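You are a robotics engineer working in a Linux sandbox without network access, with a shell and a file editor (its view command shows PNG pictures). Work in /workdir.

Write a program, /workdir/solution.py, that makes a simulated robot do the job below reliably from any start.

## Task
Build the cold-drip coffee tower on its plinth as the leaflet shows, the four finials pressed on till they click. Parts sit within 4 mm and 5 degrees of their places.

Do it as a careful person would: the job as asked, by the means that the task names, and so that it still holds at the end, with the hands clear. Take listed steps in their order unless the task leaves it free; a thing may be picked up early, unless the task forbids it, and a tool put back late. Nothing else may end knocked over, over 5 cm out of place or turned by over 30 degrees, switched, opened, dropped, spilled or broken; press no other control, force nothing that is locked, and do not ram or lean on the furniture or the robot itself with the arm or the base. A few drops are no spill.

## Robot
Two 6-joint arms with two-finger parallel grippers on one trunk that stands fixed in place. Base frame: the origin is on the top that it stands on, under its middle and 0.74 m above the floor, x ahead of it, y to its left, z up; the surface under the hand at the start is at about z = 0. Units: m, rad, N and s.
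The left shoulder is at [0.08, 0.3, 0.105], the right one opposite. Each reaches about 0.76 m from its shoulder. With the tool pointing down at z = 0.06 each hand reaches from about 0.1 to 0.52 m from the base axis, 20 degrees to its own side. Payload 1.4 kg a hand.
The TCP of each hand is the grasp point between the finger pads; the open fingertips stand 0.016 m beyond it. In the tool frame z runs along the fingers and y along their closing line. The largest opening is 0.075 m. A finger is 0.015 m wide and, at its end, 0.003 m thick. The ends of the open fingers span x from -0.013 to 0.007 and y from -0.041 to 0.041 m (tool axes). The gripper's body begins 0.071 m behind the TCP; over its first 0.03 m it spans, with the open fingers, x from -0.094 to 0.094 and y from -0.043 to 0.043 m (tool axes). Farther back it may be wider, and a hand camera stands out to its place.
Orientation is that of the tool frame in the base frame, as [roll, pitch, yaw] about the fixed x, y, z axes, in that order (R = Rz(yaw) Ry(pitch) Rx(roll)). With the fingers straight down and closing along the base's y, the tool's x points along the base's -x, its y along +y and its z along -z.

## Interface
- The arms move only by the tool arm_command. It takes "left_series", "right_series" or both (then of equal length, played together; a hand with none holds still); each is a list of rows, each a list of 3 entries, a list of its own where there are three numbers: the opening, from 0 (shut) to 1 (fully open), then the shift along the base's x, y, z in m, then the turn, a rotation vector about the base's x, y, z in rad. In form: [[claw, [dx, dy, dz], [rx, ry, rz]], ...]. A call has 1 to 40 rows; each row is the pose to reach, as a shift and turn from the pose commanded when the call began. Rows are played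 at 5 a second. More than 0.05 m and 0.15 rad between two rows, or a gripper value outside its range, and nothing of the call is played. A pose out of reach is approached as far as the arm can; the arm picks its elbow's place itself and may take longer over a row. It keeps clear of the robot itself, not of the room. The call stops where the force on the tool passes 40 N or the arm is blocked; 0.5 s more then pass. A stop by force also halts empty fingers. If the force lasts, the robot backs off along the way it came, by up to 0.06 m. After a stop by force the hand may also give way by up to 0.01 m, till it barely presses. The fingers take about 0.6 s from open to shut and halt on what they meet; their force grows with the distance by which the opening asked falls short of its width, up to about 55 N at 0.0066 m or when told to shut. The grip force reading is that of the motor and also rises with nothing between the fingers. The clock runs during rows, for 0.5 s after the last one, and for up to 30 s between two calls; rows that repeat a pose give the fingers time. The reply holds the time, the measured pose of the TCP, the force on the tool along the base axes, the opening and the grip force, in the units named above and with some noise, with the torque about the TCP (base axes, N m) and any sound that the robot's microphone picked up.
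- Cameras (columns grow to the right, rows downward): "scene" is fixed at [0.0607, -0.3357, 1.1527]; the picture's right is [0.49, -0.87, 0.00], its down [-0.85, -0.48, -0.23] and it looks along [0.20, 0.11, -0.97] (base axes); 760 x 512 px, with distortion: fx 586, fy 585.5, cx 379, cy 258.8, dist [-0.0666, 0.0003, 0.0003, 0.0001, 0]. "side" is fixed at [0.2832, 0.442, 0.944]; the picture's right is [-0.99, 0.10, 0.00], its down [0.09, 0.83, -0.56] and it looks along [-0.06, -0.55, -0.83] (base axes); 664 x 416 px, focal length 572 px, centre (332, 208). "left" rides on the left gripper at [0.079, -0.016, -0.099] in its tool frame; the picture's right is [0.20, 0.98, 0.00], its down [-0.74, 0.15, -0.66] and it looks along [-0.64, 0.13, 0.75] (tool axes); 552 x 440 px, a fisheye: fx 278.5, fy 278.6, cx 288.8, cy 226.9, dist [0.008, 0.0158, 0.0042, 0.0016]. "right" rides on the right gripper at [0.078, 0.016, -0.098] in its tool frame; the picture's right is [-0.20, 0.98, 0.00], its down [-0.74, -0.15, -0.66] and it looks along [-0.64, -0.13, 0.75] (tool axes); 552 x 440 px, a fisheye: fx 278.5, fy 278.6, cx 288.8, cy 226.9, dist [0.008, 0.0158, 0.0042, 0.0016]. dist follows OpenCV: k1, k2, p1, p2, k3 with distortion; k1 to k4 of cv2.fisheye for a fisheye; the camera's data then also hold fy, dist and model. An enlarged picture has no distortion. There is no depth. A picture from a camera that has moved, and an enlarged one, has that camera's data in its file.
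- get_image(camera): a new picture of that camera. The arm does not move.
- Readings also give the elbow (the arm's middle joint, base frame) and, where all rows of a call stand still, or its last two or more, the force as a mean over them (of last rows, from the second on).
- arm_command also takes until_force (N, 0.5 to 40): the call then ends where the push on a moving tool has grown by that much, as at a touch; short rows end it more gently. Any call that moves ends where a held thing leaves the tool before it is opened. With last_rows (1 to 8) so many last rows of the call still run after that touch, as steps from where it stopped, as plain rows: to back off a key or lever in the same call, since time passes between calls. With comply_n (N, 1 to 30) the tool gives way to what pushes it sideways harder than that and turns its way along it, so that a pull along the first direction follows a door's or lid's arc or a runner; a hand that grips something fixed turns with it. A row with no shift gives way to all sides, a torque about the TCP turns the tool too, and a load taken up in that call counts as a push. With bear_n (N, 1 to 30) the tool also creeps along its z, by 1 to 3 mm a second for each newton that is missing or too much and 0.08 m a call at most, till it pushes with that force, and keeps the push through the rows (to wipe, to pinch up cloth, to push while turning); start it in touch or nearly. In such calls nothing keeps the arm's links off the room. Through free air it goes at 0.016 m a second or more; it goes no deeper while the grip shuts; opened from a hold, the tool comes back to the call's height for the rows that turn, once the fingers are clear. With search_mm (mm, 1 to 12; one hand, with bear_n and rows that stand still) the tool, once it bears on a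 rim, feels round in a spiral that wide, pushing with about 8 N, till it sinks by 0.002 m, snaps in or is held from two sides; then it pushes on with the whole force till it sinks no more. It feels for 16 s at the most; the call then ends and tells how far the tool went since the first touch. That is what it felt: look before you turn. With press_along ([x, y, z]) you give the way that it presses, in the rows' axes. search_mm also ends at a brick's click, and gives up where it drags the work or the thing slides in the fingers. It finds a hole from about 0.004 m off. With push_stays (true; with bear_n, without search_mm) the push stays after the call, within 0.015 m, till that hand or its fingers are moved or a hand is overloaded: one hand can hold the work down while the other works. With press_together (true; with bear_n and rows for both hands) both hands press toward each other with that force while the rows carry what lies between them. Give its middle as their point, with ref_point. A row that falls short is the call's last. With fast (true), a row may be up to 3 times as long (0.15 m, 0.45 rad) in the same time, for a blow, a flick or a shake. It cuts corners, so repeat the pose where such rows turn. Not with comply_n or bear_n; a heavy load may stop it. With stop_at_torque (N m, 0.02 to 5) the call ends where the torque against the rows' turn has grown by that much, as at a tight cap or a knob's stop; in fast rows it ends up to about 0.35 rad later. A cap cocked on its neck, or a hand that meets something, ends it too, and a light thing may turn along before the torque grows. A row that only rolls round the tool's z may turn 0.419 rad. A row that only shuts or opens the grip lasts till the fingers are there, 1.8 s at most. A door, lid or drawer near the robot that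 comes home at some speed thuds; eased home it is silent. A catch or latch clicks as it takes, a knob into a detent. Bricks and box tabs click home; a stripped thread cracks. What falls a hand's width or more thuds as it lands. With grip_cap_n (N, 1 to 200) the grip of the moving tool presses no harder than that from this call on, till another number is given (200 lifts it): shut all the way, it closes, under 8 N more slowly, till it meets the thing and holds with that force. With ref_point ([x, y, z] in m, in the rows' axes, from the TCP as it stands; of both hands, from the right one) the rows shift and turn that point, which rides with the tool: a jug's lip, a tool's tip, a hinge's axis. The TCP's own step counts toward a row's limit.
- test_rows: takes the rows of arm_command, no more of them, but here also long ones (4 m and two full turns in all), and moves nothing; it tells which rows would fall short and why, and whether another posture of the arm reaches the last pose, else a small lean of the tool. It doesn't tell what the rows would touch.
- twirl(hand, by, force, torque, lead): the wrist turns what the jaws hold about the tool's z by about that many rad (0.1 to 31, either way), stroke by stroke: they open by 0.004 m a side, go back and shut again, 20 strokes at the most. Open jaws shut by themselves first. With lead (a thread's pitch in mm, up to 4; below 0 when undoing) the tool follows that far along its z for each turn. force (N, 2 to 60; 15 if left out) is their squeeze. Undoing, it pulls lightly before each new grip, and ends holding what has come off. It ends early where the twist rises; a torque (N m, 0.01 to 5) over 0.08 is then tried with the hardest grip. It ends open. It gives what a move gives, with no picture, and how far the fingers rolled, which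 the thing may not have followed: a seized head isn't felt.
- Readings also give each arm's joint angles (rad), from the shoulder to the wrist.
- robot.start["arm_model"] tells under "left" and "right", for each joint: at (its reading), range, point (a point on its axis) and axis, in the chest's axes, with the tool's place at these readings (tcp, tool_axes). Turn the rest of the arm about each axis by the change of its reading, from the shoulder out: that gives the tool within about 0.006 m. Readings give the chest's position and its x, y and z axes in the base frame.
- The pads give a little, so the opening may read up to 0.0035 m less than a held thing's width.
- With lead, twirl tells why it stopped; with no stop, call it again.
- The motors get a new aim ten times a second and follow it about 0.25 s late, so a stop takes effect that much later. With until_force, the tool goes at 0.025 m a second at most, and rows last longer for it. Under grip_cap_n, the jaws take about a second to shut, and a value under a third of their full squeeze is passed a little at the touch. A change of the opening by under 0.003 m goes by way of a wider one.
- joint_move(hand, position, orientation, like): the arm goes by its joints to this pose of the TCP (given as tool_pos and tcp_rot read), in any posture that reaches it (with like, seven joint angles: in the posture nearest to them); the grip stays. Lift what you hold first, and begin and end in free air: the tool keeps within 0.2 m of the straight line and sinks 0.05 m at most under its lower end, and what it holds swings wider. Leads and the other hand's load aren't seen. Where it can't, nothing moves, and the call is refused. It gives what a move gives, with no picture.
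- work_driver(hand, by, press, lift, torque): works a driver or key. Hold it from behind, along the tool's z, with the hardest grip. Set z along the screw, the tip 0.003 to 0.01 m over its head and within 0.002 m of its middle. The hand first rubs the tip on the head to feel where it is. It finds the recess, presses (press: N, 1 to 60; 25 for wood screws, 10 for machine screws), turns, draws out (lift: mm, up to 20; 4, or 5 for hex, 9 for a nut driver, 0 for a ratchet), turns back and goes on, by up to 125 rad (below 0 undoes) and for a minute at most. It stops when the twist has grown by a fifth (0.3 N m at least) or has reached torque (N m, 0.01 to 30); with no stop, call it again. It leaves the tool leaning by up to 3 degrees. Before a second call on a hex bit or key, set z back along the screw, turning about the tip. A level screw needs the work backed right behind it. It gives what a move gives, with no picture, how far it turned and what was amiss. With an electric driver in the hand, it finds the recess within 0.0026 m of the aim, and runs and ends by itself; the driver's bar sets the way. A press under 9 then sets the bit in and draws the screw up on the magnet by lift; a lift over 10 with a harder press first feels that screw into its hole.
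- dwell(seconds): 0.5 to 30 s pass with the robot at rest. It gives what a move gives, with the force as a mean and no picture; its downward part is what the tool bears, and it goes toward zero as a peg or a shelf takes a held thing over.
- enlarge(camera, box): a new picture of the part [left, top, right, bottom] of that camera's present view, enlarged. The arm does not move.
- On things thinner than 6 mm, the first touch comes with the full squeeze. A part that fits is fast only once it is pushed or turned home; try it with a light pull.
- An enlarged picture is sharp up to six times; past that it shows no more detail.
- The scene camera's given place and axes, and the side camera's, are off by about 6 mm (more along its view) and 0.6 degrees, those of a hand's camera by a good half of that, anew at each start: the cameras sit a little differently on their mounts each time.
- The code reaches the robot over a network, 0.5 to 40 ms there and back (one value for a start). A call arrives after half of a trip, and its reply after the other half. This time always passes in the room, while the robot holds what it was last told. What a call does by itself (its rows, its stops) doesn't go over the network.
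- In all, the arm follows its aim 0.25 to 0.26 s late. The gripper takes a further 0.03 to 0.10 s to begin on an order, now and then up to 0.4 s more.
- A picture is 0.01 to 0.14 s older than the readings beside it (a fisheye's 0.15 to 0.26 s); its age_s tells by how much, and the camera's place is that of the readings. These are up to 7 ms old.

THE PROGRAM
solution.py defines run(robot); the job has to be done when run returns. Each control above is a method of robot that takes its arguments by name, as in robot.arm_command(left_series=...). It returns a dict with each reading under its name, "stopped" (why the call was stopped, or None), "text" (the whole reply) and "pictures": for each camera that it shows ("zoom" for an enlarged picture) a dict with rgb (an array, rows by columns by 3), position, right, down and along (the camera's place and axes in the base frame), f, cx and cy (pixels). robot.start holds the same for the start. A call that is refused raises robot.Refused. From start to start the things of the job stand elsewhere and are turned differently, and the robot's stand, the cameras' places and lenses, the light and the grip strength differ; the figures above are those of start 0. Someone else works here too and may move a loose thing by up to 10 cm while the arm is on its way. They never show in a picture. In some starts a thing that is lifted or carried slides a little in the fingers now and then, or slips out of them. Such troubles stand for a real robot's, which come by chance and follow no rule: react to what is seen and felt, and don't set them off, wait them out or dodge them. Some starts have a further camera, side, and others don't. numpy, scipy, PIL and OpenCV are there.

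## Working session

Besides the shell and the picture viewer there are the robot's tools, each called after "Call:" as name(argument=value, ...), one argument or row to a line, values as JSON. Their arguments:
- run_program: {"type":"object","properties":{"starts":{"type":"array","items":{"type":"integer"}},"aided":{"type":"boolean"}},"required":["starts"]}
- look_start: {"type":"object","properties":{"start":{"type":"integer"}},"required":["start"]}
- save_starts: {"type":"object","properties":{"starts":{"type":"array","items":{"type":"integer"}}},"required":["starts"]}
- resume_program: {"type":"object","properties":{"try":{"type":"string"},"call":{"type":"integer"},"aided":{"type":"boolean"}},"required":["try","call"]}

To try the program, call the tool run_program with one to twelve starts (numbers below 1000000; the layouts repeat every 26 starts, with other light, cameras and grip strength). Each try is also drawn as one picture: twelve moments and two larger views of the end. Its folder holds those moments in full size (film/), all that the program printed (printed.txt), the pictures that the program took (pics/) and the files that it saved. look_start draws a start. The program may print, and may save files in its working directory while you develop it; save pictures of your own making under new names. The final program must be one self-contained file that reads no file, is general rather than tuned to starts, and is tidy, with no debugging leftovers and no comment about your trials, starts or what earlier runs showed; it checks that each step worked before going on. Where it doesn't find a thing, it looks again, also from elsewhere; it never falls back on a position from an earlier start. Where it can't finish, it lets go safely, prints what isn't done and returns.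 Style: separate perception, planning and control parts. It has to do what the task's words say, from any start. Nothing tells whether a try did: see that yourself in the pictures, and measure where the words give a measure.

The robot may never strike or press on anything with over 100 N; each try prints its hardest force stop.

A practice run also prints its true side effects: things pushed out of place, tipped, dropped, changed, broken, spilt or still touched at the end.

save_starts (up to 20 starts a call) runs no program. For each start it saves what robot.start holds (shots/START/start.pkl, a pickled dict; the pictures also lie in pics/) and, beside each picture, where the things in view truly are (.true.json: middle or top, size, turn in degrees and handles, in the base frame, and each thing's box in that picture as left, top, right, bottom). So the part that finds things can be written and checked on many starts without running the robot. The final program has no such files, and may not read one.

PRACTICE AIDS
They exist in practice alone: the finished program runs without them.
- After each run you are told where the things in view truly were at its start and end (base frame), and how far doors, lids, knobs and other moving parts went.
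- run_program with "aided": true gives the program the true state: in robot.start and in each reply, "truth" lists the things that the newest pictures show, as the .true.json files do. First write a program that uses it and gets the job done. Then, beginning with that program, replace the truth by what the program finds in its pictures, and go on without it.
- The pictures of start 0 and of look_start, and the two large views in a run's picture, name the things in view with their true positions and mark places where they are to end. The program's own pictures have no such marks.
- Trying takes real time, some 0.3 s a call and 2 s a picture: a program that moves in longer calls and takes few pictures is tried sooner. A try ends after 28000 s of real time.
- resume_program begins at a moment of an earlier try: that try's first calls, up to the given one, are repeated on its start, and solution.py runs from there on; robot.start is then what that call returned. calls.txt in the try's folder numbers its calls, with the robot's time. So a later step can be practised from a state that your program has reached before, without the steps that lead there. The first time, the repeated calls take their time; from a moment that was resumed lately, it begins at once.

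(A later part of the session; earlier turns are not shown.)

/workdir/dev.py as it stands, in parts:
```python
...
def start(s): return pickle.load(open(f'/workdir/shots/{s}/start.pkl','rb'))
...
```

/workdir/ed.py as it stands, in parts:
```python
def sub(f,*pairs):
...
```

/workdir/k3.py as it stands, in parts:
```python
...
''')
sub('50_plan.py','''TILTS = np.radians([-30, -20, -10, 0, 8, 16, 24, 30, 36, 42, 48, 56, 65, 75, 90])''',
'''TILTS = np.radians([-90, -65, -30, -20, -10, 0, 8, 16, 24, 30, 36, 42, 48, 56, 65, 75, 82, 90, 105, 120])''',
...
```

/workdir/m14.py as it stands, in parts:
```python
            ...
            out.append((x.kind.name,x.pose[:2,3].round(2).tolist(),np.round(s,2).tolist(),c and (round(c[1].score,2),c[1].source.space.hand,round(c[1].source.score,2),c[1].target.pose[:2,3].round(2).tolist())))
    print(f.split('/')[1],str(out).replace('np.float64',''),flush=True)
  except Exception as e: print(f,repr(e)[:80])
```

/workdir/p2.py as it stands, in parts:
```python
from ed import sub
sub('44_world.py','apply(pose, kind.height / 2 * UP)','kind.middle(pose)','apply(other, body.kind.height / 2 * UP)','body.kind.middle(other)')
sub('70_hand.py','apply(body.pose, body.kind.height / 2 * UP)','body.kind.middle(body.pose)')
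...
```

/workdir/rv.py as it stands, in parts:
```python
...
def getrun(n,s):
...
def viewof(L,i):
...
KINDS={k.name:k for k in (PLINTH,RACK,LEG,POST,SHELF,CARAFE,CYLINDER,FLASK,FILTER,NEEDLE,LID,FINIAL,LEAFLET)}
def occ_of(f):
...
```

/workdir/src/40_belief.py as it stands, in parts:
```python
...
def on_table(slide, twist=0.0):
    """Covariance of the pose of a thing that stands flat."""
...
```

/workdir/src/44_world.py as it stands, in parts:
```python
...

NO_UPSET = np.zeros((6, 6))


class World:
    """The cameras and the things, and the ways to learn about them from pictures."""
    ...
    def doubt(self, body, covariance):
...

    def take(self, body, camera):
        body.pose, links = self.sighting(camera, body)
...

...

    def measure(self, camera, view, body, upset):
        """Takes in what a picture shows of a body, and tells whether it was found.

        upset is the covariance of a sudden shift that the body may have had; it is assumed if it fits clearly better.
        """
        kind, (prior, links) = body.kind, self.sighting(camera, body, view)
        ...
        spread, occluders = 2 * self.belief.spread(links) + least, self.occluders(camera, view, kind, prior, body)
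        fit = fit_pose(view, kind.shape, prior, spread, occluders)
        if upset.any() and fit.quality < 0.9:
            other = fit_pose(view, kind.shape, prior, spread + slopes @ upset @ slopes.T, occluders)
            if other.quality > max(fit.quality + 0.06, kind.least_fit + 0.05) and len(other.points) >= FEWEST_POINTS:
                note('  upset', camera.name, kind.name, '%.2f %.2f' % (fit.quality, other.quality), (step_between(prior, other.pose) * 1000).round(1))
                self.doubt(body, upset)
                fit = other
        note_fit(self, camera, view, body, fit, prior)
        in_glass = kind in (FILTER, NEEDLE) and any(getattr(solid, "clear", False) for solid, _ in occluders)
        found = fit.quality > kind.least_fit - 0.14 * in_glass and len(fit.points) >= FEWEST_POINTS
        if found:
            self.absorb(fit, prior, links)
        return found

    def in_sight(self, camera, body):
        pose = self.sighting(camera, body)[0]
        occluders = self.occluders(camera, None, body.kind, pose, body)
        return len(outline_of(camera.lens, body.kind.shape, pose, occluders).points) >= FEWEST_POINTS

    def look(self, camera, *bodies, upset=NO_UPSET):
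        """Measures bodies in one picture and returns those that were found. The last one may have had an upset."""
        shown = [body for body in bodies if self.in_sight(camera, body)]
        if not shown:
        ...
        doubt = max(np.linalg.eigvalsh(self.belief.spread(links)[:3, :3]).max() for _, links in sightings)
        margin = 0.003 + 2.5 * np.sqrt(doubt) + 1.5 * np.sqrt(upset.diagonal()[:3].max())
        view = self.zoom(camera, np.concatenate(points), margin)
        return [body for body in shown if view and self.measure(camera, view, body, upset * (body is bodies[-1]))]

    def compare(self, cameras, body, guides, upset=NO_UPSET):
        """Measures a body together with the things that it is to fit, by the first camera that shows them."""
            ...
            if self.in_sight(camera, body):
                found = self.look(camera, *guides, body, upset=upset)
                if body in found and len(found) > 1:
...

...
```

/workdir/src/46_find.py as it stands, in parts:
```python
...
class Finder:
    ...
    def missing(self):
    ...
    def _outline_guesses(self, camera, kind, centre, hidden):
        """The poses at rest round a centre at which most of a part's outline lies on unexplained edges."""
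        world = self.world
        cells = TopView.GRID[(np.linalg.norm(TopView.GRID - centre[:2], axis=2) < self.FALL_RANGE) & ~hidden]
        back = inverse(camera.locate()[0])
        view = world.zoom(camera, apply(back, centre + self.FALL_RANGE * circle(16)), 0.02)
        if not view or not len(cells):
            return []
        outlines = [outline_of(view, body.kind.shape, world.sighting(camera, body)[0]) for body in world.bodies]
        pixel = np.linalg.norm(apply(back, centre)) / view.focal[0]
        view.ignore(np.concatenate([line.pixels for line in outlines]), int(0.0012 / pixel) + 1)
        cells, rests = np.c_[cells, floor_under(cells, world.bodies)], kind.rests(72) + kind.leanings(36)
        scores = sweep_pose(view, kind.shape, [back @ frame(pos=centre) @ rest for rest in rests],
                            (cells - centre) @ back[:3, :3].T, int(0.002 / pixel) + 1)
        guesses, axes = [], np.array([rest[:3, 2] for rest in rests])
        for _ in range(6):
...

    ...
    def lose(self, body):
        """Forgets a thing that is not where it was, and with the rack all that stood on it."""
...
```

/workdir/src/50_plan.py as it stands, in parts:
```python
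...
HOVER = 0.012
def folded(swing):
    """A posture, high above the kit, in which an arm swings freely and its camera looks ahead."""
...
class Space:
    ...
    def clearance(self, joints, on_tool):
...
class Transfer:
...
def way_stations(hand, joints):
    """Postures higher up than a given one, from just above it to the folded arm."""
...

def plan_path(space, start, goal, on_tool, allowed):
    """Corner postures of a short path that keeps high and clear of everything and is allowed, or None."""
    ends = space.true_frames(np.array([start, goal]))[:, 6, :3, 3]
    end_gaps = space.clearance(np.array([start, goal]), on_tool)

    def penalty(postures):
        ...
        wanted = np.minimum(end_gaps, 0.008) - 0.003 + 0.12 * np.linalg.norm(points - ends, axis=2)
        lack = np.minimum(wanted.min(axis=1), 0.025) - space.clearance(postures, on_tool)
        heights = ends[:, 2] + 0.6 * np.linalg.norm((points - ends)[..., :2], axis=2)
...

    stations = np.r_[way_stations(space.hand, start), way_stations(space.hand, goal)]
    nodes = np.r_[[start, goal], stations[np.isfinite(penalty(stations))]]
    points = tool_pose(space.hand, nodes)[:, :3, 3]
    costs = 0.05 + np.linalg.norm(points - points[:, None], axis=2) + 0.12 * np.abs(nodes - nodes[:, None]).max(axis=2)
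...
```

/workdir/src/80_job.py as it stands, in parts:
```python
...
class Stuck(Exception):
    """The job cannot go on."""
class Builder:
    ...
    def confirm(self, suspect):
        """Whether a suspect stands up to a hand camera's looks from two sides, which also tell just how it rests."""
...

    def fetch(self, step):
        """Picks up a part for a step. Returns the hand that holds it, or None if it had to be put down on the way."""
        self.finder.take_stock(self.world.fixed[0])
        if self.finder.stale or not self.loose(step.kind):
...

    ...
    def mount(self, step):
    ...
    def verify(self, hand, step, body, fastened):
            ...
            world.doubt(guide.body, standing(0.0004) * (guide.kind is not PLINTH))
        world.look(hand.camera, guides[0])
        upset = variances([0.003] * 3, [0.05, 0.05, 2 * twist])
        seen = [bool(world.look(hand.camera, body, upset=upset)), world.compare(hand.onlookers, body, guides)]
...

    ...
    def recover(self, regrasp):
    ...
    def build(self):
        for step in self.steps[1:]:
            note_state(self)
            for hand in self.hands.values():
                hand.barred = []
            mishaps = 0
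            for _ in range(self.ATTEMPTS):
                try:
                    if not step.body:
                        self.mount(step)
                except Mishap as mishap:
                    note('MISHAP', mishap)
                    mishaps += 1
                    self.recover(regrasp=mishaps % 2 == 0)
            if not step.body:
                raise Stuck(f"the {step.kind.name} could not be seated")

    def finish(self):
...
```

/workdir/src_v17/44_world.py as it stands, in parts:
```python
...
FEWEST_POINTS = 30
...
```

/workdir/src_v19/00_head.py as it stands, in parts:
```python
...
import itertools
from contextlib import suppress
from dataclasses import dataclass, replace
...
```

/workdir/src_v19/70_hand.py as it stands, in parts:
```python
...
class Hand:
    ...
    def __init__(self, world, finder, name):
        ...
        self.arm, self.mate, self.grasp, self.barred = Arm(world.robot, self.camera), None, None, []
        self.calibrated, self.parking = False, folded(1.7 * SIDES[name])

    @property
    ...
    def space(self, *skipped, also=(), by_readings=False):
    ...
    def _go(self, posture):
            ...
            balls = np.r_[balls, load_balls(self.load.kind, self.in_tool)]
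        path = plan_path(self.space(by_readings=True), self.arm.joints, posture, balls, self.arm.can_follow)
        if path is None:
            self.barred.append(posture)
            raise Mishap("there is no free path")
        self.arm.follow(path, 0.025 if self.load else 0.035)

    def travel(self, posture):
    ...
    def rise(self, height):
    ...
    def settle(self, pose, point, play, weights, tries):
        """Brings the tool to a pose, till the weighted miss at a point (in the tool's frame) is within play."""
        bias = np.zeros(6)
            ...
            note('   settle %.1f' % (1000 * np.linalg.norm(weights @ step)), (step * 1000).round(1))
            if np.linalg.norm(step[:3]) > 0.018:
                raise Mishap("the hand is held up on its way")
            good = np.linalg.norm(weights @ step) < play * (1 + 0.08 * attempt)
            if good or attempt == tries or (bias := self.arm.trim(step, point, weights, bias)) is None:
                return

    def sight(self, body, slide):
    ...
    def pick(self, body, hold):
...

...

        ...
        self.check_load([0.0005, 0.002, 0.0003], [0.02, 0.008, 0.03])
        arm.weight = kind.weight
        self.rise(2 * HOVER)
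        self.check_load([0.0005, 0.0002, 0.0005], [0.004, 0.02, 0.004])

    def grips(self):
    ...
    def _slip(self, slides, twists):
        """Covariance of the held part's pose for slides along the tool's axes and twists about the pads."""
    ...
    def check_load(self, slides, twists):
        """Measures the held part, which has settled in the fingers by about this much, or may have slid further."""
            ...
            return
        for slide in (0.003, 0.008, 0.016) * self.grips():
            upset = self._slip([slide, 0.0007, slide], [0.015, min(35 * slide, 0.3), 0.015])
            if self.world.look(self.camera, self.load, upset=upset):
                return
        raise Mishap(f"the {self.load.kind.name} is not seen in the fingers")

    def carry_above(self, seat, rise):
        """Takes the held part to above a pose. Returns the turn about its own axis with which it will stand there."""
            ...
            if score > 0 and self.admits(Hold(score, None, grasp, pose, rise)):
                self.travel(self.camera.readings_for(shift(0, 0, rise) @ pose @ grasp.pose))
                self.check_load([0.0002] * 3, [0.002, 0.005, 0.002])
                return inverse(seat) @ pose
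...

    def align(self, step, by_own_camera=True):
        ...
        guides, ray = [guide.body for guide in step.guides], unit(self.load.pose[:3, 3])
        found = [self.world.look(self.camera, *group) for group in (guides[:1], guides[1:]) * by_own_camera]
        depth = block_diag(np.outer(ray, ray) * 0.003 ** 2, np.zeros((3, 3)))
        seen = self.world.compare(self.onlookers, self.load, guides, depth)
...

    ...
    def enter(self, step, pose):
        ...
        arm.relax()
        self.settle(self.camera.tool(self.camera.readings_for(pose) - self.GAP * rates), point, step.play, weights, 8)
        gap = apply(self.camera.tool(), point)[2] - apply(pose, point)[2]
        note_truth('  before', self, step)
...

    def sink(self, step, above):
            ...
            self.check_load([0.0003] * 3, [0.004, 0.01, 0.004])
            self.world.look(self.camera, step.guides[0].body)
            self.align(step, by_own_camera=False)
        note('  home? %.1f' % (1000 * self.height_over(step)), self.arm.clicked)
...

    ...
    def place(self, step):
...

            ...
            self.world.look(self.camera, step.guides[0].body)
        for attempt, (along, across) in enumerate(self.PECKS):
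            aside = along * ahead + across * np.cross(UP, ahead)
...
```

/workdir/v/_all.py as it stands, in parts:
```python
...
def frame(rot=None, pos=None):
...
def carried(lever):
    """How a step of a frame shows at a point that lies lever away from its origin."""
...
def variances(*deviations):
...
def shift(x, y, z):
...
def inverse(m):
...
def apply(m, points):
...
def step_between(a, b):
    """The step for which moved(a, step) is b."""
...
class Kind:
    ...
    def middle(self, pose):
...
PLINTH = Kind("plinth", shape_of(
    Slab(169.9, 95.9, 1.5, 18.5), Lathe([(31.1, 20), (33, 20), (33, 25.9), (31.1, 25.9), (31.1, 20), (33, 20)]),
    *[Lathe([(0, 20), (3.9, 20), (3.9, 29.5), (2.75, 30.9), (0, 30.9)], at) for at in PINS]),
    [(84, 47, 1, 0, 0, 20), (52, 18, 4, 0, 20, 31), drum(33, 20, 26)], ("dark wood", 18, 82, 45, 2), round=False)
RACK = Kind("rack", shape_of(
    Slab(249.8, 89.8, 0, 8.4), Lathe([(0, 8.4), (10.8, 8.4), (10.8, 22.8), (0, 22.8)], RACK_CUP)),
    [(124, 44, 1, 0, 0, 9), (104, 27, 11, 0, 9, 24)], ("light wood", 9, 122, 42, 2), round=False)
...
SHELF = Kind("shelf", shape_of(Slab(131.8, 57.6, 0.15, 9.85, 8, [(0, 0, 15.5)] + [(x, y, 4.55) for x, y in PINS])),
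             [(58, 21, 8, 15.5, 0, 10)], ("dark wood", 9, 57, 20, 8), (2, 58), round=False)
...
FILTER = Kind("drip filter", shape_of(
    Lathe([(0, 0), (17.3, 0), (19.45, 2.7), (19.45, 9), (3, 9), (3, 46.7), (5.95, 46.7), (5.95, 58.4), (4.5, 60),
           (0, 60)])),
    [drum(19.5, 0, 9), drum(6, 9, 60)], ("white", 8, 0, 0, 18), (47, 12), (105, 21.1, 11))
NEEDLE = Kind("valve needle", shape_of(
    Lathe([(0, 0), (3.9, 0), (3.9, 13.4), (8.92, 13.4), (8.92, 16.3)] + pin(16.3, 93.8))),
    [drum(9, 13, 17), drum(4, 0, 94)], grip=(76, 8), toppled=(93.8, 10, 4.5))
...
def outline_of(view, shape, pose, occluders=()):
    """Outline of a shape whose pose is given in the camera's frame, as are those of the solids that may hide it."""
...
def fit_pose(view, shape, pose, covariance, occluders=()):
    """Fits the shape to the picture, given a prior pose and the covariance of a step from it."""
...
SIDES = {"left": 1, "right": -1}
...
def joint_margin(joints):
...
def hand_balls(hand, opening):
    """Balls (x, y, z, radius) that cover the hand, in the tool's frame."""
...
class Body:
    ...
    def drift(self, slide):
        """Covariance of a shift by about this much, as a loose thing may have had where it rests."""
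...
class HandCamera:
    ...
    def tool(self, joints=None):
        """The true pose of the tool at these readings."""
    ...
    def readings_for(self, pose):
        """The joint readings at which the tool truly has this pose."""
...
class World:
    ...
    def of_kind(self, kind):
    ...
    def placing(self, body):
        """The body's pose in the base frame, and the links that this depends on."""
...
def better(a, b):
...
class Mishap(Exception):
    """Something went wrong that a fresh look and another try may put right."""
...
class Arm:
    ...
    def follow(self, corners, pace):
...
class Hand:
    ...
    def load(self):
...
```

```bash
cd /workdir && cat > m21.py <<'E'
from rv import *
import sys
H=pickle.load(open('v/held.pkl','rb'));rng=np.random.default_rng(1)
def slip(f,pose,slides,twists):
    axes=f['mount'][:3,:3].T;lever=carried(pose[:3,3]-apply(inverse(f['mount']),(0,0,.005)))
    return lever@block_diag(axes,axes)@variances(slides,twists)@block_diag(axes,axes).T@lever.T
def run(v,f,prior):
    kind=KINDS[f['kind']];occ=occ_of(f);down=-f['C'][2,:3]
    axis=prior[:3,2]*kind.round
    base=block_diag(np.eye(3)*.0004**2,(np.eye(3)-np.outer(axis,axis))*.004**2)+2*slip(f,prior,[.0006]*3,[.004,.02,.004])
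    r={}
    r['none']=fit_pose(v,kind.shape,prior,base,occ)
    for s in (.003,.008): r['g%d'%(s*1000)]=fit_pose(v,kind.shape,prior,base+slip(f,prior,[s,.0007,s],[.015,min(35*s,.3),.015]),occ)
    r['vert']=fit_pose(v,kind.shape,prior,base+block_diag(np.outer(down,down)*.009**2,np.zeros((3,3))),occ)
    r['vert+']=fit_pose(v,kind.shape,frame(pos=down*.008)@prior,base+block_diag(np.outer(down,down)*.006**2,np.zeros((3,3)))+slip(f,prior,[.001]*3,[.005,.03,.005]),occ)
    return r
if __name__=='__main__':
  res={}
  for s in map(int,sys.argv[1:]):
    L,F=getrun(21,s);c=[h for h in H if h[:2]==(21,s) and h[5] in(2,3)]
    for h in c:
        f=F['fits'][h[2]];v=viewof(L,f['call']);d=rng.uniform(.004,.016);up=f['C'][2,:3]
        t=time.time();r=run(v,f,frame(pos=up*d)@f['pose']);k=KINDS[f['kind']]
        for m,fit in r.items():
            e=np.linalg.norm(k.middle(fit.pose)-k.middle(f['pose']))
            res.setdefault(f['kind'],{}).setdefault(m,[]).append((e<.002,fit.quality-f['q']))
  for k,r in res.items(): print(k,len(r['none']),{m:(int(np.sum(np.array(x)[:,0])),np.round(np.median(np.array(x)[:,1]),2)) for m,x in r.items()})
  print(time.time()-t)
E
(timeout 500 python m21.py 130 > v/o1.txt &  timeout 500 python m21.py 138 > v/o2.txt; wait); cat v/o1.txt v/o2.txt | sed 's/np.float64//g'
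```

```text
carafe 2 {'none': (0, (-0.48)), 'g3': (2, (0.01)), 'g8': (2, (-0.0)), 'vert': (2, (-0.0)), 'vert+': (2, (-0.0))}
wooden leg 8 {'none': (1, (-0.18)), 'g3': (6, (-0.01)), 'g8': (8, (-0.01)), 'vert': (8, (-0.01)), 'vert+': (8, (-0.0))}
shelf 4 {'none': (0, (-0.66)), 'g3': (3, (-0.01)), 'g8': (4, (-0.01)), 'vert': (4, (-0.01)), 'vert+': (4, (-0.01))}
coffee cylinder 2 {'none': (1, (-0.24)), 'g3': (2, (-0.0)), 'g8': (2, (-0.0)), 'vert': (2, (-0.0)), 'vert+': (2, (-0.0))}
drip filter 2 {'none': (0, (-0.37)), 'g3': (2, (-0.02)), 'g8': (2, (-0.02)), 'vert': (2, (-0.02)), 'vert+': (2, (-0.02))}
brass post 8 {'none': (0, (-0.22)), 'g3': (7, (-0.01)), 'g8': (8, (-0.01)), 'vert': (8, (-0.01)), 'vert+': (8, (-0.01))}
finial 8 {'none': (1, (-0.6)), 'g3': (7, (-0.02)), 'g8': (8, (-0.02)), 'vert': (8, (-0.01)), 'vert+': (8, (-0.02))}
water flask 2 {'none': (0, (-0.34)), 'g3': (0, (-0.37)), 'g8': (2, (-0.01)), 'vert': (2, (-0.01)), 'vert+': (2, (-0.01))}
valve needle 2 {'none': (1, (-0.1)), 'g3': (2, (-0.02)), 'g8': (2, (-0.02)), 'vert': (2, (-0.02)), 'vert+': (2, (-0.02))}
lid 2 {'none': (0, (-0.6)), 'g3': (2, (-0.01)), 'g8': (2, (-0.01)), 'vert': (2, (-0.01)), 'vert+': (2, (-0.01))}
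0.955744743347168
carafe 2 {'none': (0, (-0.47)), 'g3': (2, (-0.01)), 'g8': (2, (-0.01)), 'vert': (2, (-0.01)), 'vert+': (2, (-0.02))}
wooden leg 8 {'none': (1, (-0.26)), 'g3': (7, (-0.01)), 'g8': (8, (-0.01)), 'vert': (8, (-0.01)), 'vert+': (8, (-0.01))}
shelf 4 {'none': (0, (-0.62)), 'g3': (4, (-0.01)), 'g8': (4, (-0.01)), 'vert': (4, (-0.01)), 'vert+': (4, (-0.01))}
coffee cylinder 2 {'none': (0, (-0.5)), 'g3': (2, (-0.01)), 'g8': (2, (-0.01)), 'vert': (2, (-0.01)), 'vert+': (2, (-0.01))}
drip filter 2 {'none': (0, (-0.4)), 'g3': (2, (-0.01)), 'g8': (2, (-0.01)), 'vert': (2, (-0.01)), 'vert+': (2, (-0.01))}
brass post 8 {'none': (1, (-0.19)), 'g3': (7, (-0.01)), 'g8': (8, (-0.01)), 'vert': (8, (-0.01)), 'vert+': (8, (-0.01))}
finial 8 {'none': (0, (-0.53)), 'g3': (6, (-0.04)), 'g8': (8, (-0.01)), 'vert': (8, (-0.02)), 'vert+': (8, (-0.02))}
water flask 2 {'none': (0, (-0.41)), 'g3': (1, (-0.19)), 'g8': (2, (-0.01)), 'vert': (2, (-0.01)), 'vert+': (2, (-0.01))}
valve needle 2 {'none': (1, (-0.13)), 'g3': (2, (-0.02)), 'g8': (2, (-0.01)), 'vert': (2, (-0.01)), 'vert+': (2, (-0.02))}
lid 2 {'none': (1, (-0.61)), 'g3': (2, (-0.02)), 'g8': (2, (-0.02)), 'vert': (2, (-0.02)), 'vert+': (2, (-0.02))}
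1.0883750915527344
```

```bash
cd /workdir && cat > m22.py <<'E'
from m21 import *
for s in map(int,sys.argv[1:]):
    L,F=getrun(21,s);c=[h for h in H if h[:2]==(21,s) and h[7]<.8]
    if s in(137,140): c=c[:75]
    for h in c:
        f=F['fits'][h[2]];v=viewof(L,f['call']);k=KINDS[f['kind']];prior=f['prior'];occ=occ_of(f);axis=prior[:3,2]*k.round
        base=block_diag(np.eye(3)*.0004**2,(np.eye(3)-np.outer(axis,axis))*.004**2)+2*slip(f,prior,[.0006]*3,[.004,.02,.004])
        for sl in (.009,):
            fit=fit_pose(v,k.shape,prior,base+slip(f,prior,[sl,.0007,sl],[.015,.2,.015]),occ)
            if fit.quality>f['q']+.04: print(s,h[3],k.name,h[5],'%.2f -> %.2f'%(f['q'],fit.quality),f['n'],len(fit.points),(f['C'][:3,:3]@(k.middle(fit.pose)-k.middle(f['pose']))*1000).round(1),round(np.degrees(np.arccos(min(1,fit.pose[:3,2]@f['pose'][:3,2]))),1),flush=True)
    print(s,'n',len(c),flush=True)
E
(timeout 550 python m22.py 130 131 132 134 140 135 > v/o1.txt &  timeout 550 python m22.py 138 139 141 148 137 > v/o2.txt; wait); cat v/o1.txt v/o2.txt | cut -c1-100 | head -70
```

```text
130 n 29
131 n 31
132 944 valve needle 4 0.62 -> 0.74 212 161 [ 7.  -0.6 25.8] 13.6
132 n 41
134 205 wooden leg 4 0.62 -> 0.72 226 223 [ 4.6  2.1 -2.4] 1.1
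134 691 finial 4 0.67 -> 0.74 65 65 [-0.  0.  0.] 0.4
134 839 finial 2 0.71 -> 0.76 48 37 [0.9 0.3 0.4] 16.8
134 959 valve needle 4 0.61 -> 0.73 208 190 [ 2.  -4.  16.1] 2.7
134 n 84
140 536 brass post 2 0.64 -> 0.91 179 231 [  0.  -0. -17.] 0.7
140 540 brass post 3 0.72 -> 0.87 176 226 [ -2.4   1.4 -16. ] 8.0
140 543 brass post 4 0.73 -> 0.85 141 222 [ -2.3   1.1 -21.9] 11.3
140 558 brass post 5 0.72 -> 0.76 156 138 [ 3.2 -2.1 -0.9] 2.3
140 638 brass post 10 0.66 -> 0.87 171 222 [  0.   -0.2 -18.7] 6.4
140 653 brass post 11 0.69 -> 0.86 171 223 [  0.2  -0.4 -18.5] 6.0
140 668 brass post 12 0.69 -> 0.86 172 222 [  1.1  -1.1 -18.3] 8.1
140 692 brass post 13 0.69 -> 0.86 172 223 [  1.   -0.9 -18.4] 8.2
140 695 brass post 14 0.71 -> 0.88 173 223 [  0.3  -0.5 -17.8] 8.3
140 711 brass post 15 0.73 -> 0.87 180 230 [ -1.4   0.9 -14.8] 5.9
140 726 brass post 16 0.74 -> 0.87 176 230 [ -0.5   0.3 -16.9] 4.4
140 741 brass post 17 0.71 -> 0.88 173 230 [ -0.5   0.3 -18.5] 2.8
140 756 brass post 18 0.70 -> 0.86 173 228 [ -0.1   0.  -18.6] 0.7
140 771 brass post 19 0.69 -> 0.87 173 228 [ -0.4   0.2 -18.7] 1.2
140 786 brass post 20 0.65 -> 0.84 168 219 [ -0.5   0.1 -19.9] 2.5
140 801 brass post 21 0.68 -> 0.86 167 223 [ -0.   -0.1 -21.8] 4.2
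140 816 brass post 22 0.65 -> 0.88 159 221 [ -0.2  -0.  -21.2] 5.3
140 840 brass post 23 0.61 -> 0.89 162 212 [ -0.6  -0.6 -21. ] 6.6
140 n 51
135 754 finial 3 0.73 -> 0.78 68 68 [-0.2 -0.1  0.1] 0.8
135 757 finial 4 0.73 -> 0.79 68 68 [-0.1 -0.1  0.1] 0.5
135 895 valve needle 4 0.59 -> 0.72 212 159 [ 4.8 -6.7 26.5] 12.8
135 n 28
138 485 brass post 4 0.73 -> 0.77 180 180 [ 0.4 -0.2 -0.2] 0.5
138 n 44
139 830 finial 4 0.62 -> 0.79 64 63 [ 0.8  0.4 -0.4] 0.9
139 916 valve needle 4 0.67 -> 0.71 220 170 [ 4.9  2.1 24.9] 11.1
139 n 35
141 114 wooden leg 2 0.75 -> 0.80 221 220 [ 2.4  2.1 -2.5] 1.7
141 238 wooden leg 5 0.60 -> 0.65 214 207 [ 1.8 -2.9 -0.5] 3.5
141 n 44
148 777 finial 4 0.69 -> 0.74 66 66 [ 0.1  0.2 -0.1] 0.6
148 928 valve needle 4 0.62 -> 0.80 206 157 [ 4.4 -5.4 25.1] 12.6
148 n 34
137 n 25
```

```bash
cd /workdir && cat > m23.py <<'E'
import glob,re
import numpy as np
for d in sorted(glob.glob('runs/021_start*')+glob.glob('runs/019_start*')+glob.glob('runs/016_start*')):
    try: N=open(d+'/notes.txt').read().split('\n')
    except Exception: continue
    k=0;grip=0
    for i,l in enumerate(N):
        if ' grip ' in l: k=0;grip=int(l.split()[0])
        m=re.match(r'(\d+)\s+see (le|ri) ([a-z ]+)\* ([\d.]+) (\d+) \[([^\]]*)\]',l)
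        if m:
            k+=1
            v=np.array(m.group(6).split(),float)
            if 'upset' in N[i-1] and np.linalg.norm(v)>3.5 and '140' not in d: print(d[5:],m.group(1),m.group(2),m.group(3),'check',k,m.group(4),v)
E
python m23.py | head -50
```

```text
016_start53 857 le water flask check 5 0.67 [3.6 6.6 0.5]
016_start54 616 ri shelf check 4 0.95 [ 4.  -3.8 -7.4]
016_start57 340 le shelf check 5 0.74 [6.2 4.6 0.1]
016_start58 424 ri shelf check 5 0.71 [ 4.5 -6.4 -1.2]
016_start58 655 le brass post check 2 0.90 [  0.3   0.5 -14.5]
016_start60 68 ri carafe check 2 0.88 [ -0.3  -0.  -12. ]
016_start60 72 ri carafe check 3 0.78 [-0.3 -0.5 -5.7]
016_start60 142 le wooden leg check 4 0.76 [ 4.5 -5.9  2. ]
016_start60 144 ri wooden leg check 5 0.86 [-4.1  7.7 10.5]
016_start60 156 le wooden leg check 6 0.74 [  2.8  -4.4 -11.3]
016_start60 482 le brass post check 3 0.68 [ 6.1 -7.7 -8.5]
016_start60 488 ri brass post check 5 0.86 [-6.2  8.6  6.3]
016_start60 496 le brass post check 6 0.78 [ 0.6 -1.4 -7.4]
016_start60 919 le valve needle check 2 0.83 [ -0.5   0.4 -10. ]
016_start67 260 ri wooden leg check 3 0.84 [-0.2  0.3 -3.9]
016_start67 878 le valve needle check 6 0.66 [-1.3  1.9  3.4]
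019_start106 357 le wooden leg check 5 0.64 [  8.4  -4.3 -14.9]
019_start97 962 le shelf check 3 0.80 [ 1.6  0.4 -4. ]
019_start98 1065 ri valve needle check 7 0.66 [ 1.8 -1.4 26.1]
019_start98 1083 ri valve needle check 9 0.66 [ -6.5   0.2 -12.5]
019_start98 1102 ri valve needle check 12 0.67 [-2.2 -0.1 -8.2]
019_start98 1149 ri valve needle check 20 0.61 [12.4  1.4 -4.1]
019_start98 1163 ri valve needle check 22 0.71 [4.8 0.5 0.7]
021_start130 137 le wooden leg check 7 0.61 [-0.2 -1.4  5.3]
021_start131 372 le coffee cylinder check 5 0.69 [4.5 7.  0. ]
021_start131 878 le water flask check 5 0.72 [ 3.7  5.5 -0.7]
021_start132 615 ri brass post check 2 0.83 [-0.9 -0.3 -8.3]
021_start132 661 ri shelf check 3 0.88 [ 0.7 -0.7 -5. ]
021_start132 775 ri finial check 3 0.74 [ 0.5 -2.1 -9.2]
021_start141 112 ri wooden leg check 1 0.77 [ 7.6  6.  -3. ]
021_start141 635 ri shelf check 3 0.81 [-0.3 -0.1 -4.9]
021_start148 617 le shelf check 3 0.93 [-0.2 -1.2 -6.2]
021_start148 825 ri finial check 5 0.68 [ 6.9 -4.1  1.9]
```

```bash
cd /workdir && cat > m24.py <<'E'
import glob,re
import numpy as np
A=[];G=[]
for d in sorted(glob.glob('runs/021_start*')+glob.glob('runs/019_start*')+glob.glob('runs/016_start*')):
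    try: N=open(d+'/notes.txt').read().split('\n')
    except Exception: continue
    seq=[];kind=''
    for i,l in enumerate(N):
        if 'STEP' in l: kind=l.split('STEP')[1][:12]
        m=re.match(r'(\d+)\s+settle ([\d.]+)',l)
        if m: seq.append(float(m.group(2)))
        elif ' entered' in l:
            nxt=' '.join(N[i+1:i+3]);A.append((d[5:],int(l.split()[0]),kind,seq,'down' in nxt));seq=[]
        elif 'before' not in l: seq=[]
A=[a for a in A if a[3]]
fin=np.array([a[3][-1] for a in A]);print(len(A),np.percentile(fin,[50,90,95,98,99]))
for a in A:
    if (a[3][-1]>2.2 or max(a[3][2:],default=0)>5) and '140' not in a[0]: print(a)
E
python m24.py | cut -c1-170 | head -40; sed -n 1,58p src/40_belief.py
```

```text
790 [0.7   1.1   1.755 4.022 6.433]
('016_start53', 877, ' water flask', [4.1, 2.2, 1.6, 3.5, 2.3, 1.8, 1.8, 1.8, 2.5], False)
('016_start57', 899, ' water flask', [2.9, 1.5, 1.3, 3.2, 2.7, 1.6, 1.1, 1.8, 2.8], False)
('019_start120', 528, ' wooden leg ', [2.9, 2.7, 2.2, 2.1, 3.9, 3.5, 2.6, 2.9, 2.4], False)
('019_start120', 556, ' wooden leg ', [5.7, 5.7, 5.2, 4.4, 4.1, 4.2, 3.9, 2.5, 4.1], False)
('019_start120', 570, ' wooden leg ', [6.1, 7.1, 3.9, 5.6, 5.7, 5.0, 4.8, 4.4, 4.0], False)
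('019_start120', 584, ' wooden leg ', [6.6, 4.3, 4.1, 4.1, 4.0, 1.3, 3.7, 4.0, 4.6], False)
('019_start120', 678, ' wooden leg ', [3.9, 3.2, 1.3, 2.2, 5.6, 0.8], False)
('019_start120', 867, ' wooden leg ', [4.6, 4.3, 4.1, 2.8, 1.7, 1.4, 3.4, 3.8, 3.7], False)
('019_start120', 881, ' wooden leg ', [3.4, 1.9, 2.5, 2.2, 2.6, 1.8, 1.6, 2.1, 3.0], False)
('019_start120', 916, ' wooden leg ', [2.2, 2.2, 1.6, 1.0, 1.0, 1.3, 1.6, 2.5, 3.6], False)
('019_start120', 954, ' wooden leg ', [3.1, 3.6, 3.3, 1.7, 1.7, 1.6, 2.1, 2.5, 3.5], False)
('019_start120', 1089, ' wooden leg ', [3.5, 1.3, 1.3, 2.3, 1.6, 2.3, 3.1, 2.9, 4.2], False)
('019_start120', 1114, ' wooden leg ', [3.7, 2.1, 1.6, 1.2, 1.5, 1.3, 1.4, 1.3, 2.8], False)
('019_start120', 1214, ' wooden leg ', [5.6, 4.4, 5.6, 5.3, 6.7, 2.2, 2.6, 3.2, 1.6], False)
('019_start120', 1360, ' wooden leg ', [4.1, 1.4, 1.9, 2.0, 2.4, 1.3, 1.7, 1.5, 2.8], False)
('019_start98', 1100, ' valve needl', [4.1, 4.2, 3.9, 3.3, 3.1, 2.8, 2.9, 2.7, 2.6], False)
('019_start99', 300, ' wooden leg ', [1.3, 2.0, 1.1, 1.6, 3.1, 6.3, 3.0, 0.6], False)
# ---------------------------------------------------------------- perception: one joint estimate of robot and things

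def on_table(slide, twist=0.0):
    """Covariance of the pose of a thing that stands flat."""
    return variances([slide, slide, 0.0002, 0.001, 0.001, twist])


def standing(slide):
    """Covariance of the pose of a part relative to its seat."""
    return variances([slide, slide, 0.0003, 0.005, 0.005, 0.0])


class Belief:
    """A Kalman filter over the errors of its members. Links are pairs of a member and a Jacobian."""

    def __init__(self):
        self.covariance, self.members = np.zeros((0, 0)), []

    def enrol(self, member, covariance):
        member.index = len(self.covariance) + np.arange(len(covariance))
        self.covariance = block_diag(self.covariance, covariance)
        self.members.append(member)

    def _rows(self, links):
        rows = np.zeros((6, len(self.covariance)))
        for member, slopes in links:
            rows[:, member.index] += slopes
        return rows

    def spread(self, links):
        rows = self._rows(links)
        return rows @ self.covariance @ rows.T

    def rebase(self, index, links, noise):
        """From now on the six errors at index are those that the links give, plus fresh noise."""
        rows = self._rows(links)
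        cross = rows @ self.covariance
        self.covariance[index, :], self.covariance[:, index] = cross, cross.T
        self.covariance[np.ix_(index, index)] = cross @ rows.T + noise

    def observe(self, links, information, pull):
        rows = self._rows(links)
        cross = self.covariance @ rows.T
        gain = cross @ np.linalg.inv(np.eye(6) + information @ rows @ cross)
        self.covariance -= gain @ information @ cross.T
        self.covariance = (self.covariance + self.covariance.T) / 2
        for member in self.members:
            member.nudge(gain[member.index] @ pull)


class Body:
    """A thing with its pose: in the base frame, or in the frame of the camera of the hand that holds it."""

    def __init__(self, belief, kind, pose, covariance):
        self.kind, self.pose, self.holder, self.peg, self.seated = kind, pose, None, None, False
        belief.enrol(self, covariance)

    def nudge(self, step):
```

```bash
cd /workdir && cat > m25.py <<'E'
from rv import *
import glob,re
for d in sorted(glob.glob('runs/021_start*')+glob.glob('runs/016_start*')):
    try: F=pickle.load(open(d+'/fits.pkl','rb'))
    except Exception: continue
    o=[]
    for f in F['fits']:
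        if f['cam'] in SIDES and not f['held'] and (f['seated'] or f['kind']=='plinth') and f['kind'] in('plinth','shelf','water flask') and np.linalg.norm(KINDS[f['kind']].middle(f['prior']))<.27 and f['q']<KINDS[f['kind']].least_fit+.03:
            o.append('%d %s %.2f/%d'%(f['call']+1,f['kind'][:3],f['q'],f['n']))
    print(d[5:],len(o),o[:7])
E
python m25.py | cut -c1-190
```

```text
016_start53 0 []
016_start54 0 []
016_start55 0 []
016_start57 0 []
016_start58 0 []
016_start60 2 ['664 she 0.32/51', '890 she 0.52/272']
016_start64 0 []
016_start65 3 ['636 she 0.32/64', '649 she 0.50/52', '660 she 0.53/72']
016_start66 0 []
016_start67 0 []
016_start68 3 ['648 she 0.32/56', '901 wat 0.02/383', '905 wat 0.08/403']
016_start69 0 []
021_start130 0 []
021_start131 0 []
021_start132 0 []
021_start133 0 []
021_start134 0 []
021_start135 0 []
021_start137 0 []
021_start138 1 ['608 she 0.32/51']
021_start139 0 []
021_start140 20 ['559 she 0.32/266', '575 she 0.23/262', '591 she 0.24/265', '607 she 0.21/299', '1074 she 0.34/293', '1079 she 0.15/346', '1108 she 0.17/341']
021_start141 2 ['191 pli 0.53/795', '199 pli 0.49/706']
021_start148 0 []
```

```bash
cd /workdir && rm -rf src_v21 && cp -r src src_v21 && cat > p1.py <<'E'
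from ed import sub
sub('40_belief.py','''    def observe(self, links, information, pull):''','''    def shake(self, links, noise):
        """Adds one and the same unknown step to the errors of some members."""
        columns = np.zeros((len(self.covariance), 6))
        for member, slopes in links:
            columns[member.index] = slopes
        self.covariance += columns @ noise @ columns.T

    def observe(self, links, information, pull):''')
sub('44_world.py','''    def take(self, body, camera):''','''    def doubt_tower(self):
        """Takes the tower to have been jogged as a whole."""
        parts = [body for body in self.bodies if body.seated or body.kind is PLINTH]
        middle = np.mean([body.pose[:3, 3] for body in parts], axis=0)
        self.belief.shake([(body, carried(body.pose[:3, 3] - middle)) for body in parts], on_table(0.004, 0.04))

    def take(self, body, camera):''',
'''    def measure(self, camera, view, body, upset):
        """Takes in what a picture shows of a body, and tells whether it was found.

        upset is the covariance of a sudden shift that the body may have had; it is assumed if it fits clearly better.
        """''','''    def measure(self, camera, view, body, upsets):
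        """Takes in what a picture shows of a body, and tells whether it was found.

        upsets are covariances of ever larger shifts that it may have had; one is assumed if it fits clearly better.
        """''',
'''        fit = fit_pose(view, kind.shape, prior, spread, occluders)
        if upset.any() and fit.quality < 0.9:
            other = fit_pose(view, kind.shape, prior, spread + slopes @ upset @ slopes.T, occluders)
            if other.quality > max(fit.quality + 0.06, kind.least_fit + 0.05) and len(other.points) >= FEWEST_POINTS:
                note('  upset', camera.name, kind.name, '%.2f %.2f' % (fit.quality, other.quality), (step_between(prior, other.pose) * 1000).round(1))
                self.doubt(body, upset)
                fit = other
        note_fit(self, camera, view, body, fit, prior)
        in_glass = kind in (FILTER, NEEDLE) and any(getattr(solid, "clear", False) for solid, _ in occluders)
        found = fit.quality > kind.least_fit - 0.14 * in_glass and len(fit.points) >= FEWEST_POINTS
''','''        in_glass = kind in (FILTER, NEEDLE) and any(getattr(solid, "clear", False) for solid, _ in occluders)
        fit, least_fit = fit_pose(view, kind.shape, prior, spread, occluders), kind.least_fit - 0.14 * in_glass
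        for rank, upset in enumerate(upsets):
            if fit.quality > (0.9 if rank == 0 else least_fit if in_glass else 0.8):
                break
            other = fit_pose(view, kind.shape, prior, spread + slopes @ upset @ slopes.T, occluders)
            gain = other.quality - max(fit.quality, kind.least_fit)
            if gain > 0.06 + 0.03 * rank and len(other.points) >= FEWEST_POINTS:
                note('  upset', rank, camera.name, kind.name, '%.2f %.2f' % (fit.quality, other.quality), (step_between(prior, other.pose) * 1000).round(1))
                self.doubt(body, upset)
                fit = other
        note_fit(self, camera, view, body, fit, prior)
        found = fit.quality > least_fit and len(fit.points) >= FEWEST_POINTS
''',
'''    def in_sight(self, camera, body):
        pose''','''    def in_sight(self, camera, body, plainly=False):
        pose''',
'''        return len(outline_of(camera.lens, body.kind.shape, pose, occluders).points) >= FEWEST_POINTS
''','''        return len(outline_of(camera.lens, body.kind.shape, pose, occluders).points) >= FEWEST_POINTS * (1 + 2 * plainly)
''',
'''    def look(self, camera, *bodies, upset=NO_UPSET):
        """Measures bodies in one picture and returns those that were found. The last one may have had an upset."""''',
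'''    def look(self, camera, *bodies, upsets=()):
        """Measures bodies in one picture and returns those that were found. The last one may have had upsets."""''',
'''        margin = 0.003 + 2.5 * np.sqrt(doubt) + 1.5 * np.sqrt(upset.diagonal()[:3].max())
''','''        margin = 0.003 + 2.5 * np.sqrt(doubt) + sum(1.5 * np.sqrt(upset.diagonal()[:3].max()) for upset in upsets[:1])
''','''self.measure(camera, view, body, upset * (body is bodies[-1]))]''','''self.measure(camera, view, body, upsets * (body is bodies[-1]))]''',
'''    def compare(self, cameras, body, guides, upset=NO_UPSET):''','''    def compare(self, cameras, body, guides, upsets=()):''',
'''self.look(camera, *guides, body, upset=upset)''','''self.look(camera, *guides, body, upsets=upsets)''',
'''NO_UPSET = np.zeros((6, 6))


''','')
E
python p1.py; grep -n "upset=" src/*.py | cut -c1-170
```

```text
src/46_find.py:49:            if body.kind in self.missing() and not body.holder and world.look(camera, body, upset=body.drift(0.004)):
src/46_find.py:185:                if not world.look(camera, body, upset=body.drift(0.01)):
src/70_hand.py:114:            if world.look(self.camera, body, upset=body.drift(upset)):
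src/70_hand.py:163:            if self.world.look(self.camera, self.load, upset=upset):
src/80_job.py:64:                    outcomes.append(bool(self.world.look(hand.camera, suspect, upset=suspect.drift(0.004))))
src/80_job.py:205:        seen = [bool(world.look(hand.camera, body, upset=upset)), world.compare(hand.onlookers, body, guides)]
```

```bash
cd /workdir && cat > p2.py <<'E'
from ed import sub
sub('46_find.py','''            if body.kind in self.missing() and not body.holder and world.look(camera, body, upset=body.drift(0.004)):
''','''            if body.kind in self.missing() and not body.holder and world.look(camera, body, upsets=[body.drift(0.004)]):
''','upset=body.drift(0.01)','upsets=[body.drift(0.01)]')
sub('70_hand.py','''        self.calibrated, self.parking = False, folded(1.7 * SIDES[name])
''','''        self.calibrated, self.parking, self.trail = False, folded(1.7 * SIDES[name]), []
''',
'''        path = plan_path(self.space(by_readings=True), self.arm.joints, posture, balls, self.arm.can_follow)
        if path is None:
            self.barred.append(posture)
            raise Mishap("there is no free path")
        self.arm.follow(path, 0.025 if self.load else 0.035)
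''','''        space, start = self.space(by_readings=True), self.arm.joints
        near = np.r_[way_stations(self.name, start), way_stations(self.name, posture)]
        aside = [end + [swing, 0, 0, 0, 0, 0] for swing in (-0.5, -0.25, 0.25, 0.5)
                 for end in (start, folded(start[0]), folded(posture[0]), *near[2::5])]
        for stations, berth in ((near, 0.025), (np.r_[near[::2], [*aside, *self.trail]], 0.017)):
            path = plan_path(space, [start, posture, *stations], balls, berth, self.arm.can_follow)
            if path is not None:
                self.trail = [*self.trail, start, *path[:-1]][-8:]
                return self.arm.follow(path, 0.025 if self.load else 0.035)
        self.barred.append(posture)
        raise Mishap("there is no free path")
''',
'''        """Brings the tool to a pose, till the weighted miss at a point (in the tool's frame) is within play."""''',
'''        """Brings the tool to a pose, till the weighted miss at a point on it is within play. Returns that miss."""''',
'''            if np.linalg.norm(step[:3]) > 0.018:
                raise Mishap("the hand is held up on its way")
            good = np.linalg.norm(weights @ step) < play * (1 + 0.08 * attempt)
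            if good or attempt == tries or (bias := self.arm.trim(step, point, weights, bias)) is None:
                return
''','''            miss = np.linalg.norm(weights @ step)
            if np.linalg.norm(step[:3]) > 0.018 or attempt > 2 and miss > 0.007:
                raise Mishap("the hand is held up on its way")
            good = miss < play * (1 + 0.08 * attempt)
            if good or attempt == tries or (bias := self.arm.trim(step, point, weights, bias)) is None:
                return miss
''',
'''        world = self.world
        if body.peg is None:
            world.doubt(body, body.drift(slide))
        elif slide > 0.001 and not world.look(self.camera, rack := world.of_kind(RACK)[0]):
            if world.in_sight(self.camera, rack) and not world.look(self.camera, rack):
                self.finder.lose(rack)
                raise Mishap("the rack is not where it was")
        for upset in (0.005, 0.012) if body.peg is None else (0.002, 0.004):
            if world.look(self.camera, body, upset=body.drift(upset)):
                return
        self.finder.lose(body)
        raise Mishap(f"the {body.kind.name} is not where it was")
''','''        world, rack = self.world, None if body.peg is None else self.world.of_kind(RACK)[0]
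        if not rack:
            world.doubt(body, body.drift(slide))
        elif slide > 0.001 and not world.look(self.camera, rack):
            if world.in_sight(self.camera, rack, plainly=True) and not world.look(self.camera, rack):
                self.give_up(rack)
        for upset in (0.002, 0.004) if rack else (0.005, 0.012):
            if world.look(self.camera, body, upsets=[body.drift(upset)]):
                return
        rack_gone = rack and not any(world.look(camera, rack) for camera in (self.camera, *world.fixed))
        self.give_up(rack if rack_gone else body)

    def give_up(self, body):
        self.finder.lose(body)
        raise Mishap(f"the {body.kind.name} is not where it was")

    def sight_guide(self, guide):
        """Measures a part of the tower, which may have been jogged. Returns whether it was found."""
        found = self.world.look(self.camera, guide)
        if not found and self.world.in_sight(self.camera, guide, plainly=True):
            note('  jogged?', guide.kind.name)
            self.world.doubt_tower()
            found = self.world.look(self.camera, guide)
        return bool(found)
''',
'''        arm.weight = kind.weight
        self.rise(2 * HOVER)
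        self.check_load([0.0005, 0.0002, 0.0005], [0.004, 0.02, 0.004])
''','''        arm.weight, clear = kind.weight, world.placing(body)[0][2, 3] + 2 * HOVER
        for _ in range(2):
            if (lack := clear - world.placing(body)[0][2, 3]) > 0.007:
                self.rise(lack)
                self.check_load([0.0005, 0.0002, 0.0005], [0.004, 0.02, 0.004])
''',
'''        for slide in (0.003, 0.008, 0.016) * self.grips():
            upset = self._slip([slide, 0.0007, slide], [0.015, min(35 * slide, 0.3), 0.015])
            if self.world.look(self.camera, self.load, upset=upset):
                return
''','''        slips = [self._slip([far, 0.0007, far], [0.015, min(35 * far, 0.3), 0.015]) for far in (0.003, 0.009, 0.016)]
        for upsets in (slips, slips[1:]) * self.grips():
            if self.world.look(self.camera, self.load, upsets=upsets):
                return
''',
'''                self.travel(self.camera.readings_for(shift(0, 0, rise) @ pose @ grasp.pose))
''','''                self.travel(self.lofty(shift(0, 0, rise) @ pose @ grasp.pose))
''',
'''    def carry_above(self, seat, rise):''','''    def lofty(self, pose):
        """The posture for a pose of the tool, or a higher one if that is as easy, in case the held part slides."""
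        low, high = postures = np.array([self.camera.readings_for(shift(0, 0, z) @ pose) for z in (0, 0.01)])
        if joint_margin(high) < 0.1 or high[2] < 0.5:
            return low
        gaps = self.space(by_readings=True).clearance(postures, hand_balls(self.name, self.camera.opening))
        return high if gaps[1] > min(gaps[0], 0.03) - 0.001 else low

    def carry_above(self, seat, rise):''',
'''        found = [self.world.look(self.camera, *group) for group in (guides[:1], guides[1:]) * by_own_camera]
''','''        found = [self.sight_guide(guides[0]), self.world.look(self.camera, *guides[1:])] if by_own_camera else []
''',
'''        self.settle(self.camera.tool(self.camera.readings_for(pose) - self.GAP * rates), point, step.play, weights, 8)
''','''        poised = self.camera.tool(self.camera.readings_for(pose) - self.GAP * rates)
        if self.settle(poised, point, step.play, weights, 8) > 0.0035:
            raise Mishap("the hand is held up over the seat")
''',
'''            self.world.look(self.camera, step.guides[0].body)
        for attempt''','''            self.sight_guide(step.guides[0].body)
        for attempt''')
sub('70_hand.py','for attempt, (along, across) in enumerate(self.PECKS):','for along, across in self.PECKS:')
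sub('50_plan.py','''def plan_path(space, start, goal, on_tool, allowed):
    """Corner postures of a short path that keeps high and clear of everything and is allowed, or None."""
    ends = space.true_frames(np.array([start, goal]))[:, 6, :3, 3]
    end_gaps = space.clearance(np.array([start, goal]), on_tool)
''','''def plan_path(space, stations, on_tool, berth, allowed):
    """Corners of a short path from the first station to the second, by way of the others, or None.

    The path keeps high, gives everything about this berth away from its ends, and is allowed.
    """
    stations = np.array(stations)
    ends, end_gaps = space.true_frames(stations[:2])[:, 6, :3, 3], space.clearance(stations[:2], on_tool)
''','np.minimum(wanted.min(axis=1), 0.025)','np.minimum(wanted.min(axis=1), berth)',
'''    stations = np.r_[way_stations(space.hand, start), way_stations(space.hand, goal)]
    nodes = np.r_[[start, goal], stations[np.isfinite(penalty(stations))]]
''','''    nodes = np.r_[stations[:2], stations[2:][np.isfinite(penalty(stations[2:])) & (joint_margin(stations[2:]) > 0.03)]]
''')
sub('80_job.py','upset=suspect.drift(0.004)','upsets=[suspect.drift(0.004)]','body, upset=upset)','body, upsets=[upset])',
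'''        world.look(hand.camera, guides[0])
''','''        hand.sight_guide(guides[0])
''',
'''    def fetch(self, step):
        """Picks up a part for a step. Returns the hand that holds it, or None if it had to be put down on the way."""
''','''    def inspect(self, steps):
        """Makes sure that the parts of these steps still stand on their seats."""
        cameras = [*self.world.fixed, *self.world.hands.values()]
        for step in steps:
            if not any(self.world.look(camera, step.body) for camera in cameras) and not self.confirm(step.body):
                body, step.body, body.seated = step.body, None, False
                self.finder.lose(body)
                raise Mishap(f"a {step.kind.name} has left its seat")

    def fetch(self, step):
        """Picks up a part for a step. Returns the hand that holds it, or None if it had to be put down on the way."""
        if step.kind is SHELF:
            self.inspect(step.supports)
''',
'''        for step in self.steps[1:]:
            note_state(self)
            for hand in self.hands.values():
                hand.barred = []
            mishaps = 0
            for _ in range(self.ATTEMPTS):
                try:
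                    if not step.body:
                        self.mount(step)
                except Mishap as mishap:
                    note('MISHAP', mishap)
                    mishaps += 1
                    self.recover(regrasp=mishaps % 2 == 0)
            if not step.body:
                raise Stuck(f"the {step.kind.name} could not be seated")
''','''        attempts, mishaps = Counter(), Counter()
        while step := next((step for step in self.steps if not step.body), None):
            attempts[step] += 1
            if attempts[step] > self.ATTEMPTS:
                raise Stuck(f"the {step.kind.name} could not be seated")
            if attempts[step] == 1: note_state(self)
            try:
                self.mount(step)
            except Mishap as mishap:
                note('MISHAP', mishap)
                mishaps[step] += 1
                self.recover(regrasp=mishaps[step] % 2 == 0)
            for hand in self.hands.values() if step.body else ():
                hand.barred = []
''')
E
python p2.py; cat src/00_head.py; cat mkfinal.py; sed -i 's/^from contextlib import suppress/from collections import Counter\nfrom contextlib import suppress/' src/00_head.py
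```

```text
"""Builds the cold-drip coffee tower on its plinth, step by step as the leaflet shows."""

import itertools
from contextlib import suppress
from dataclasses import dataclass, replace

import cv2
import numpy as np
from scipy.linalg import block_diag
from scipy.sparse.csgraph import dijkstra
from scipy.spatial import ConvexHull
from scipy.spatial.transform import Rotation
import glob,re,ast,subprocess
txt='\n\n\n'.join(open(f).read().strip('\n') for f in sorted(glob.glob('src/*.py'))+['final_run.py'])+'\n'
L=[l for l in txt.split('\n') if not re.match(r'\s*(if .*: )?note\w*\(',l)]
txt='\n'.join(L);assert 'note' not in re.sub(r'[Nn]otes ','',txt),[l for l in L if 'note' in l]
ast.parse(txt);open('solution.py','w').write(txt)
print(len(L),'lines; long:',[i+1 for i,l in enumerate(L) if len(l)>120])
names={n.name for n in ast.walk(ast.parse(txt)) if isinstance(n,(ast.FunctionDef,ast.ClassDef))}|set(re.findall(r'^([A-Z_]+) =',txt,re.M))
print('unused:',[n for n in names if len(re.findall(r'\b'+n+r'\b',txt))<2 and not n.startswith('__')])
```

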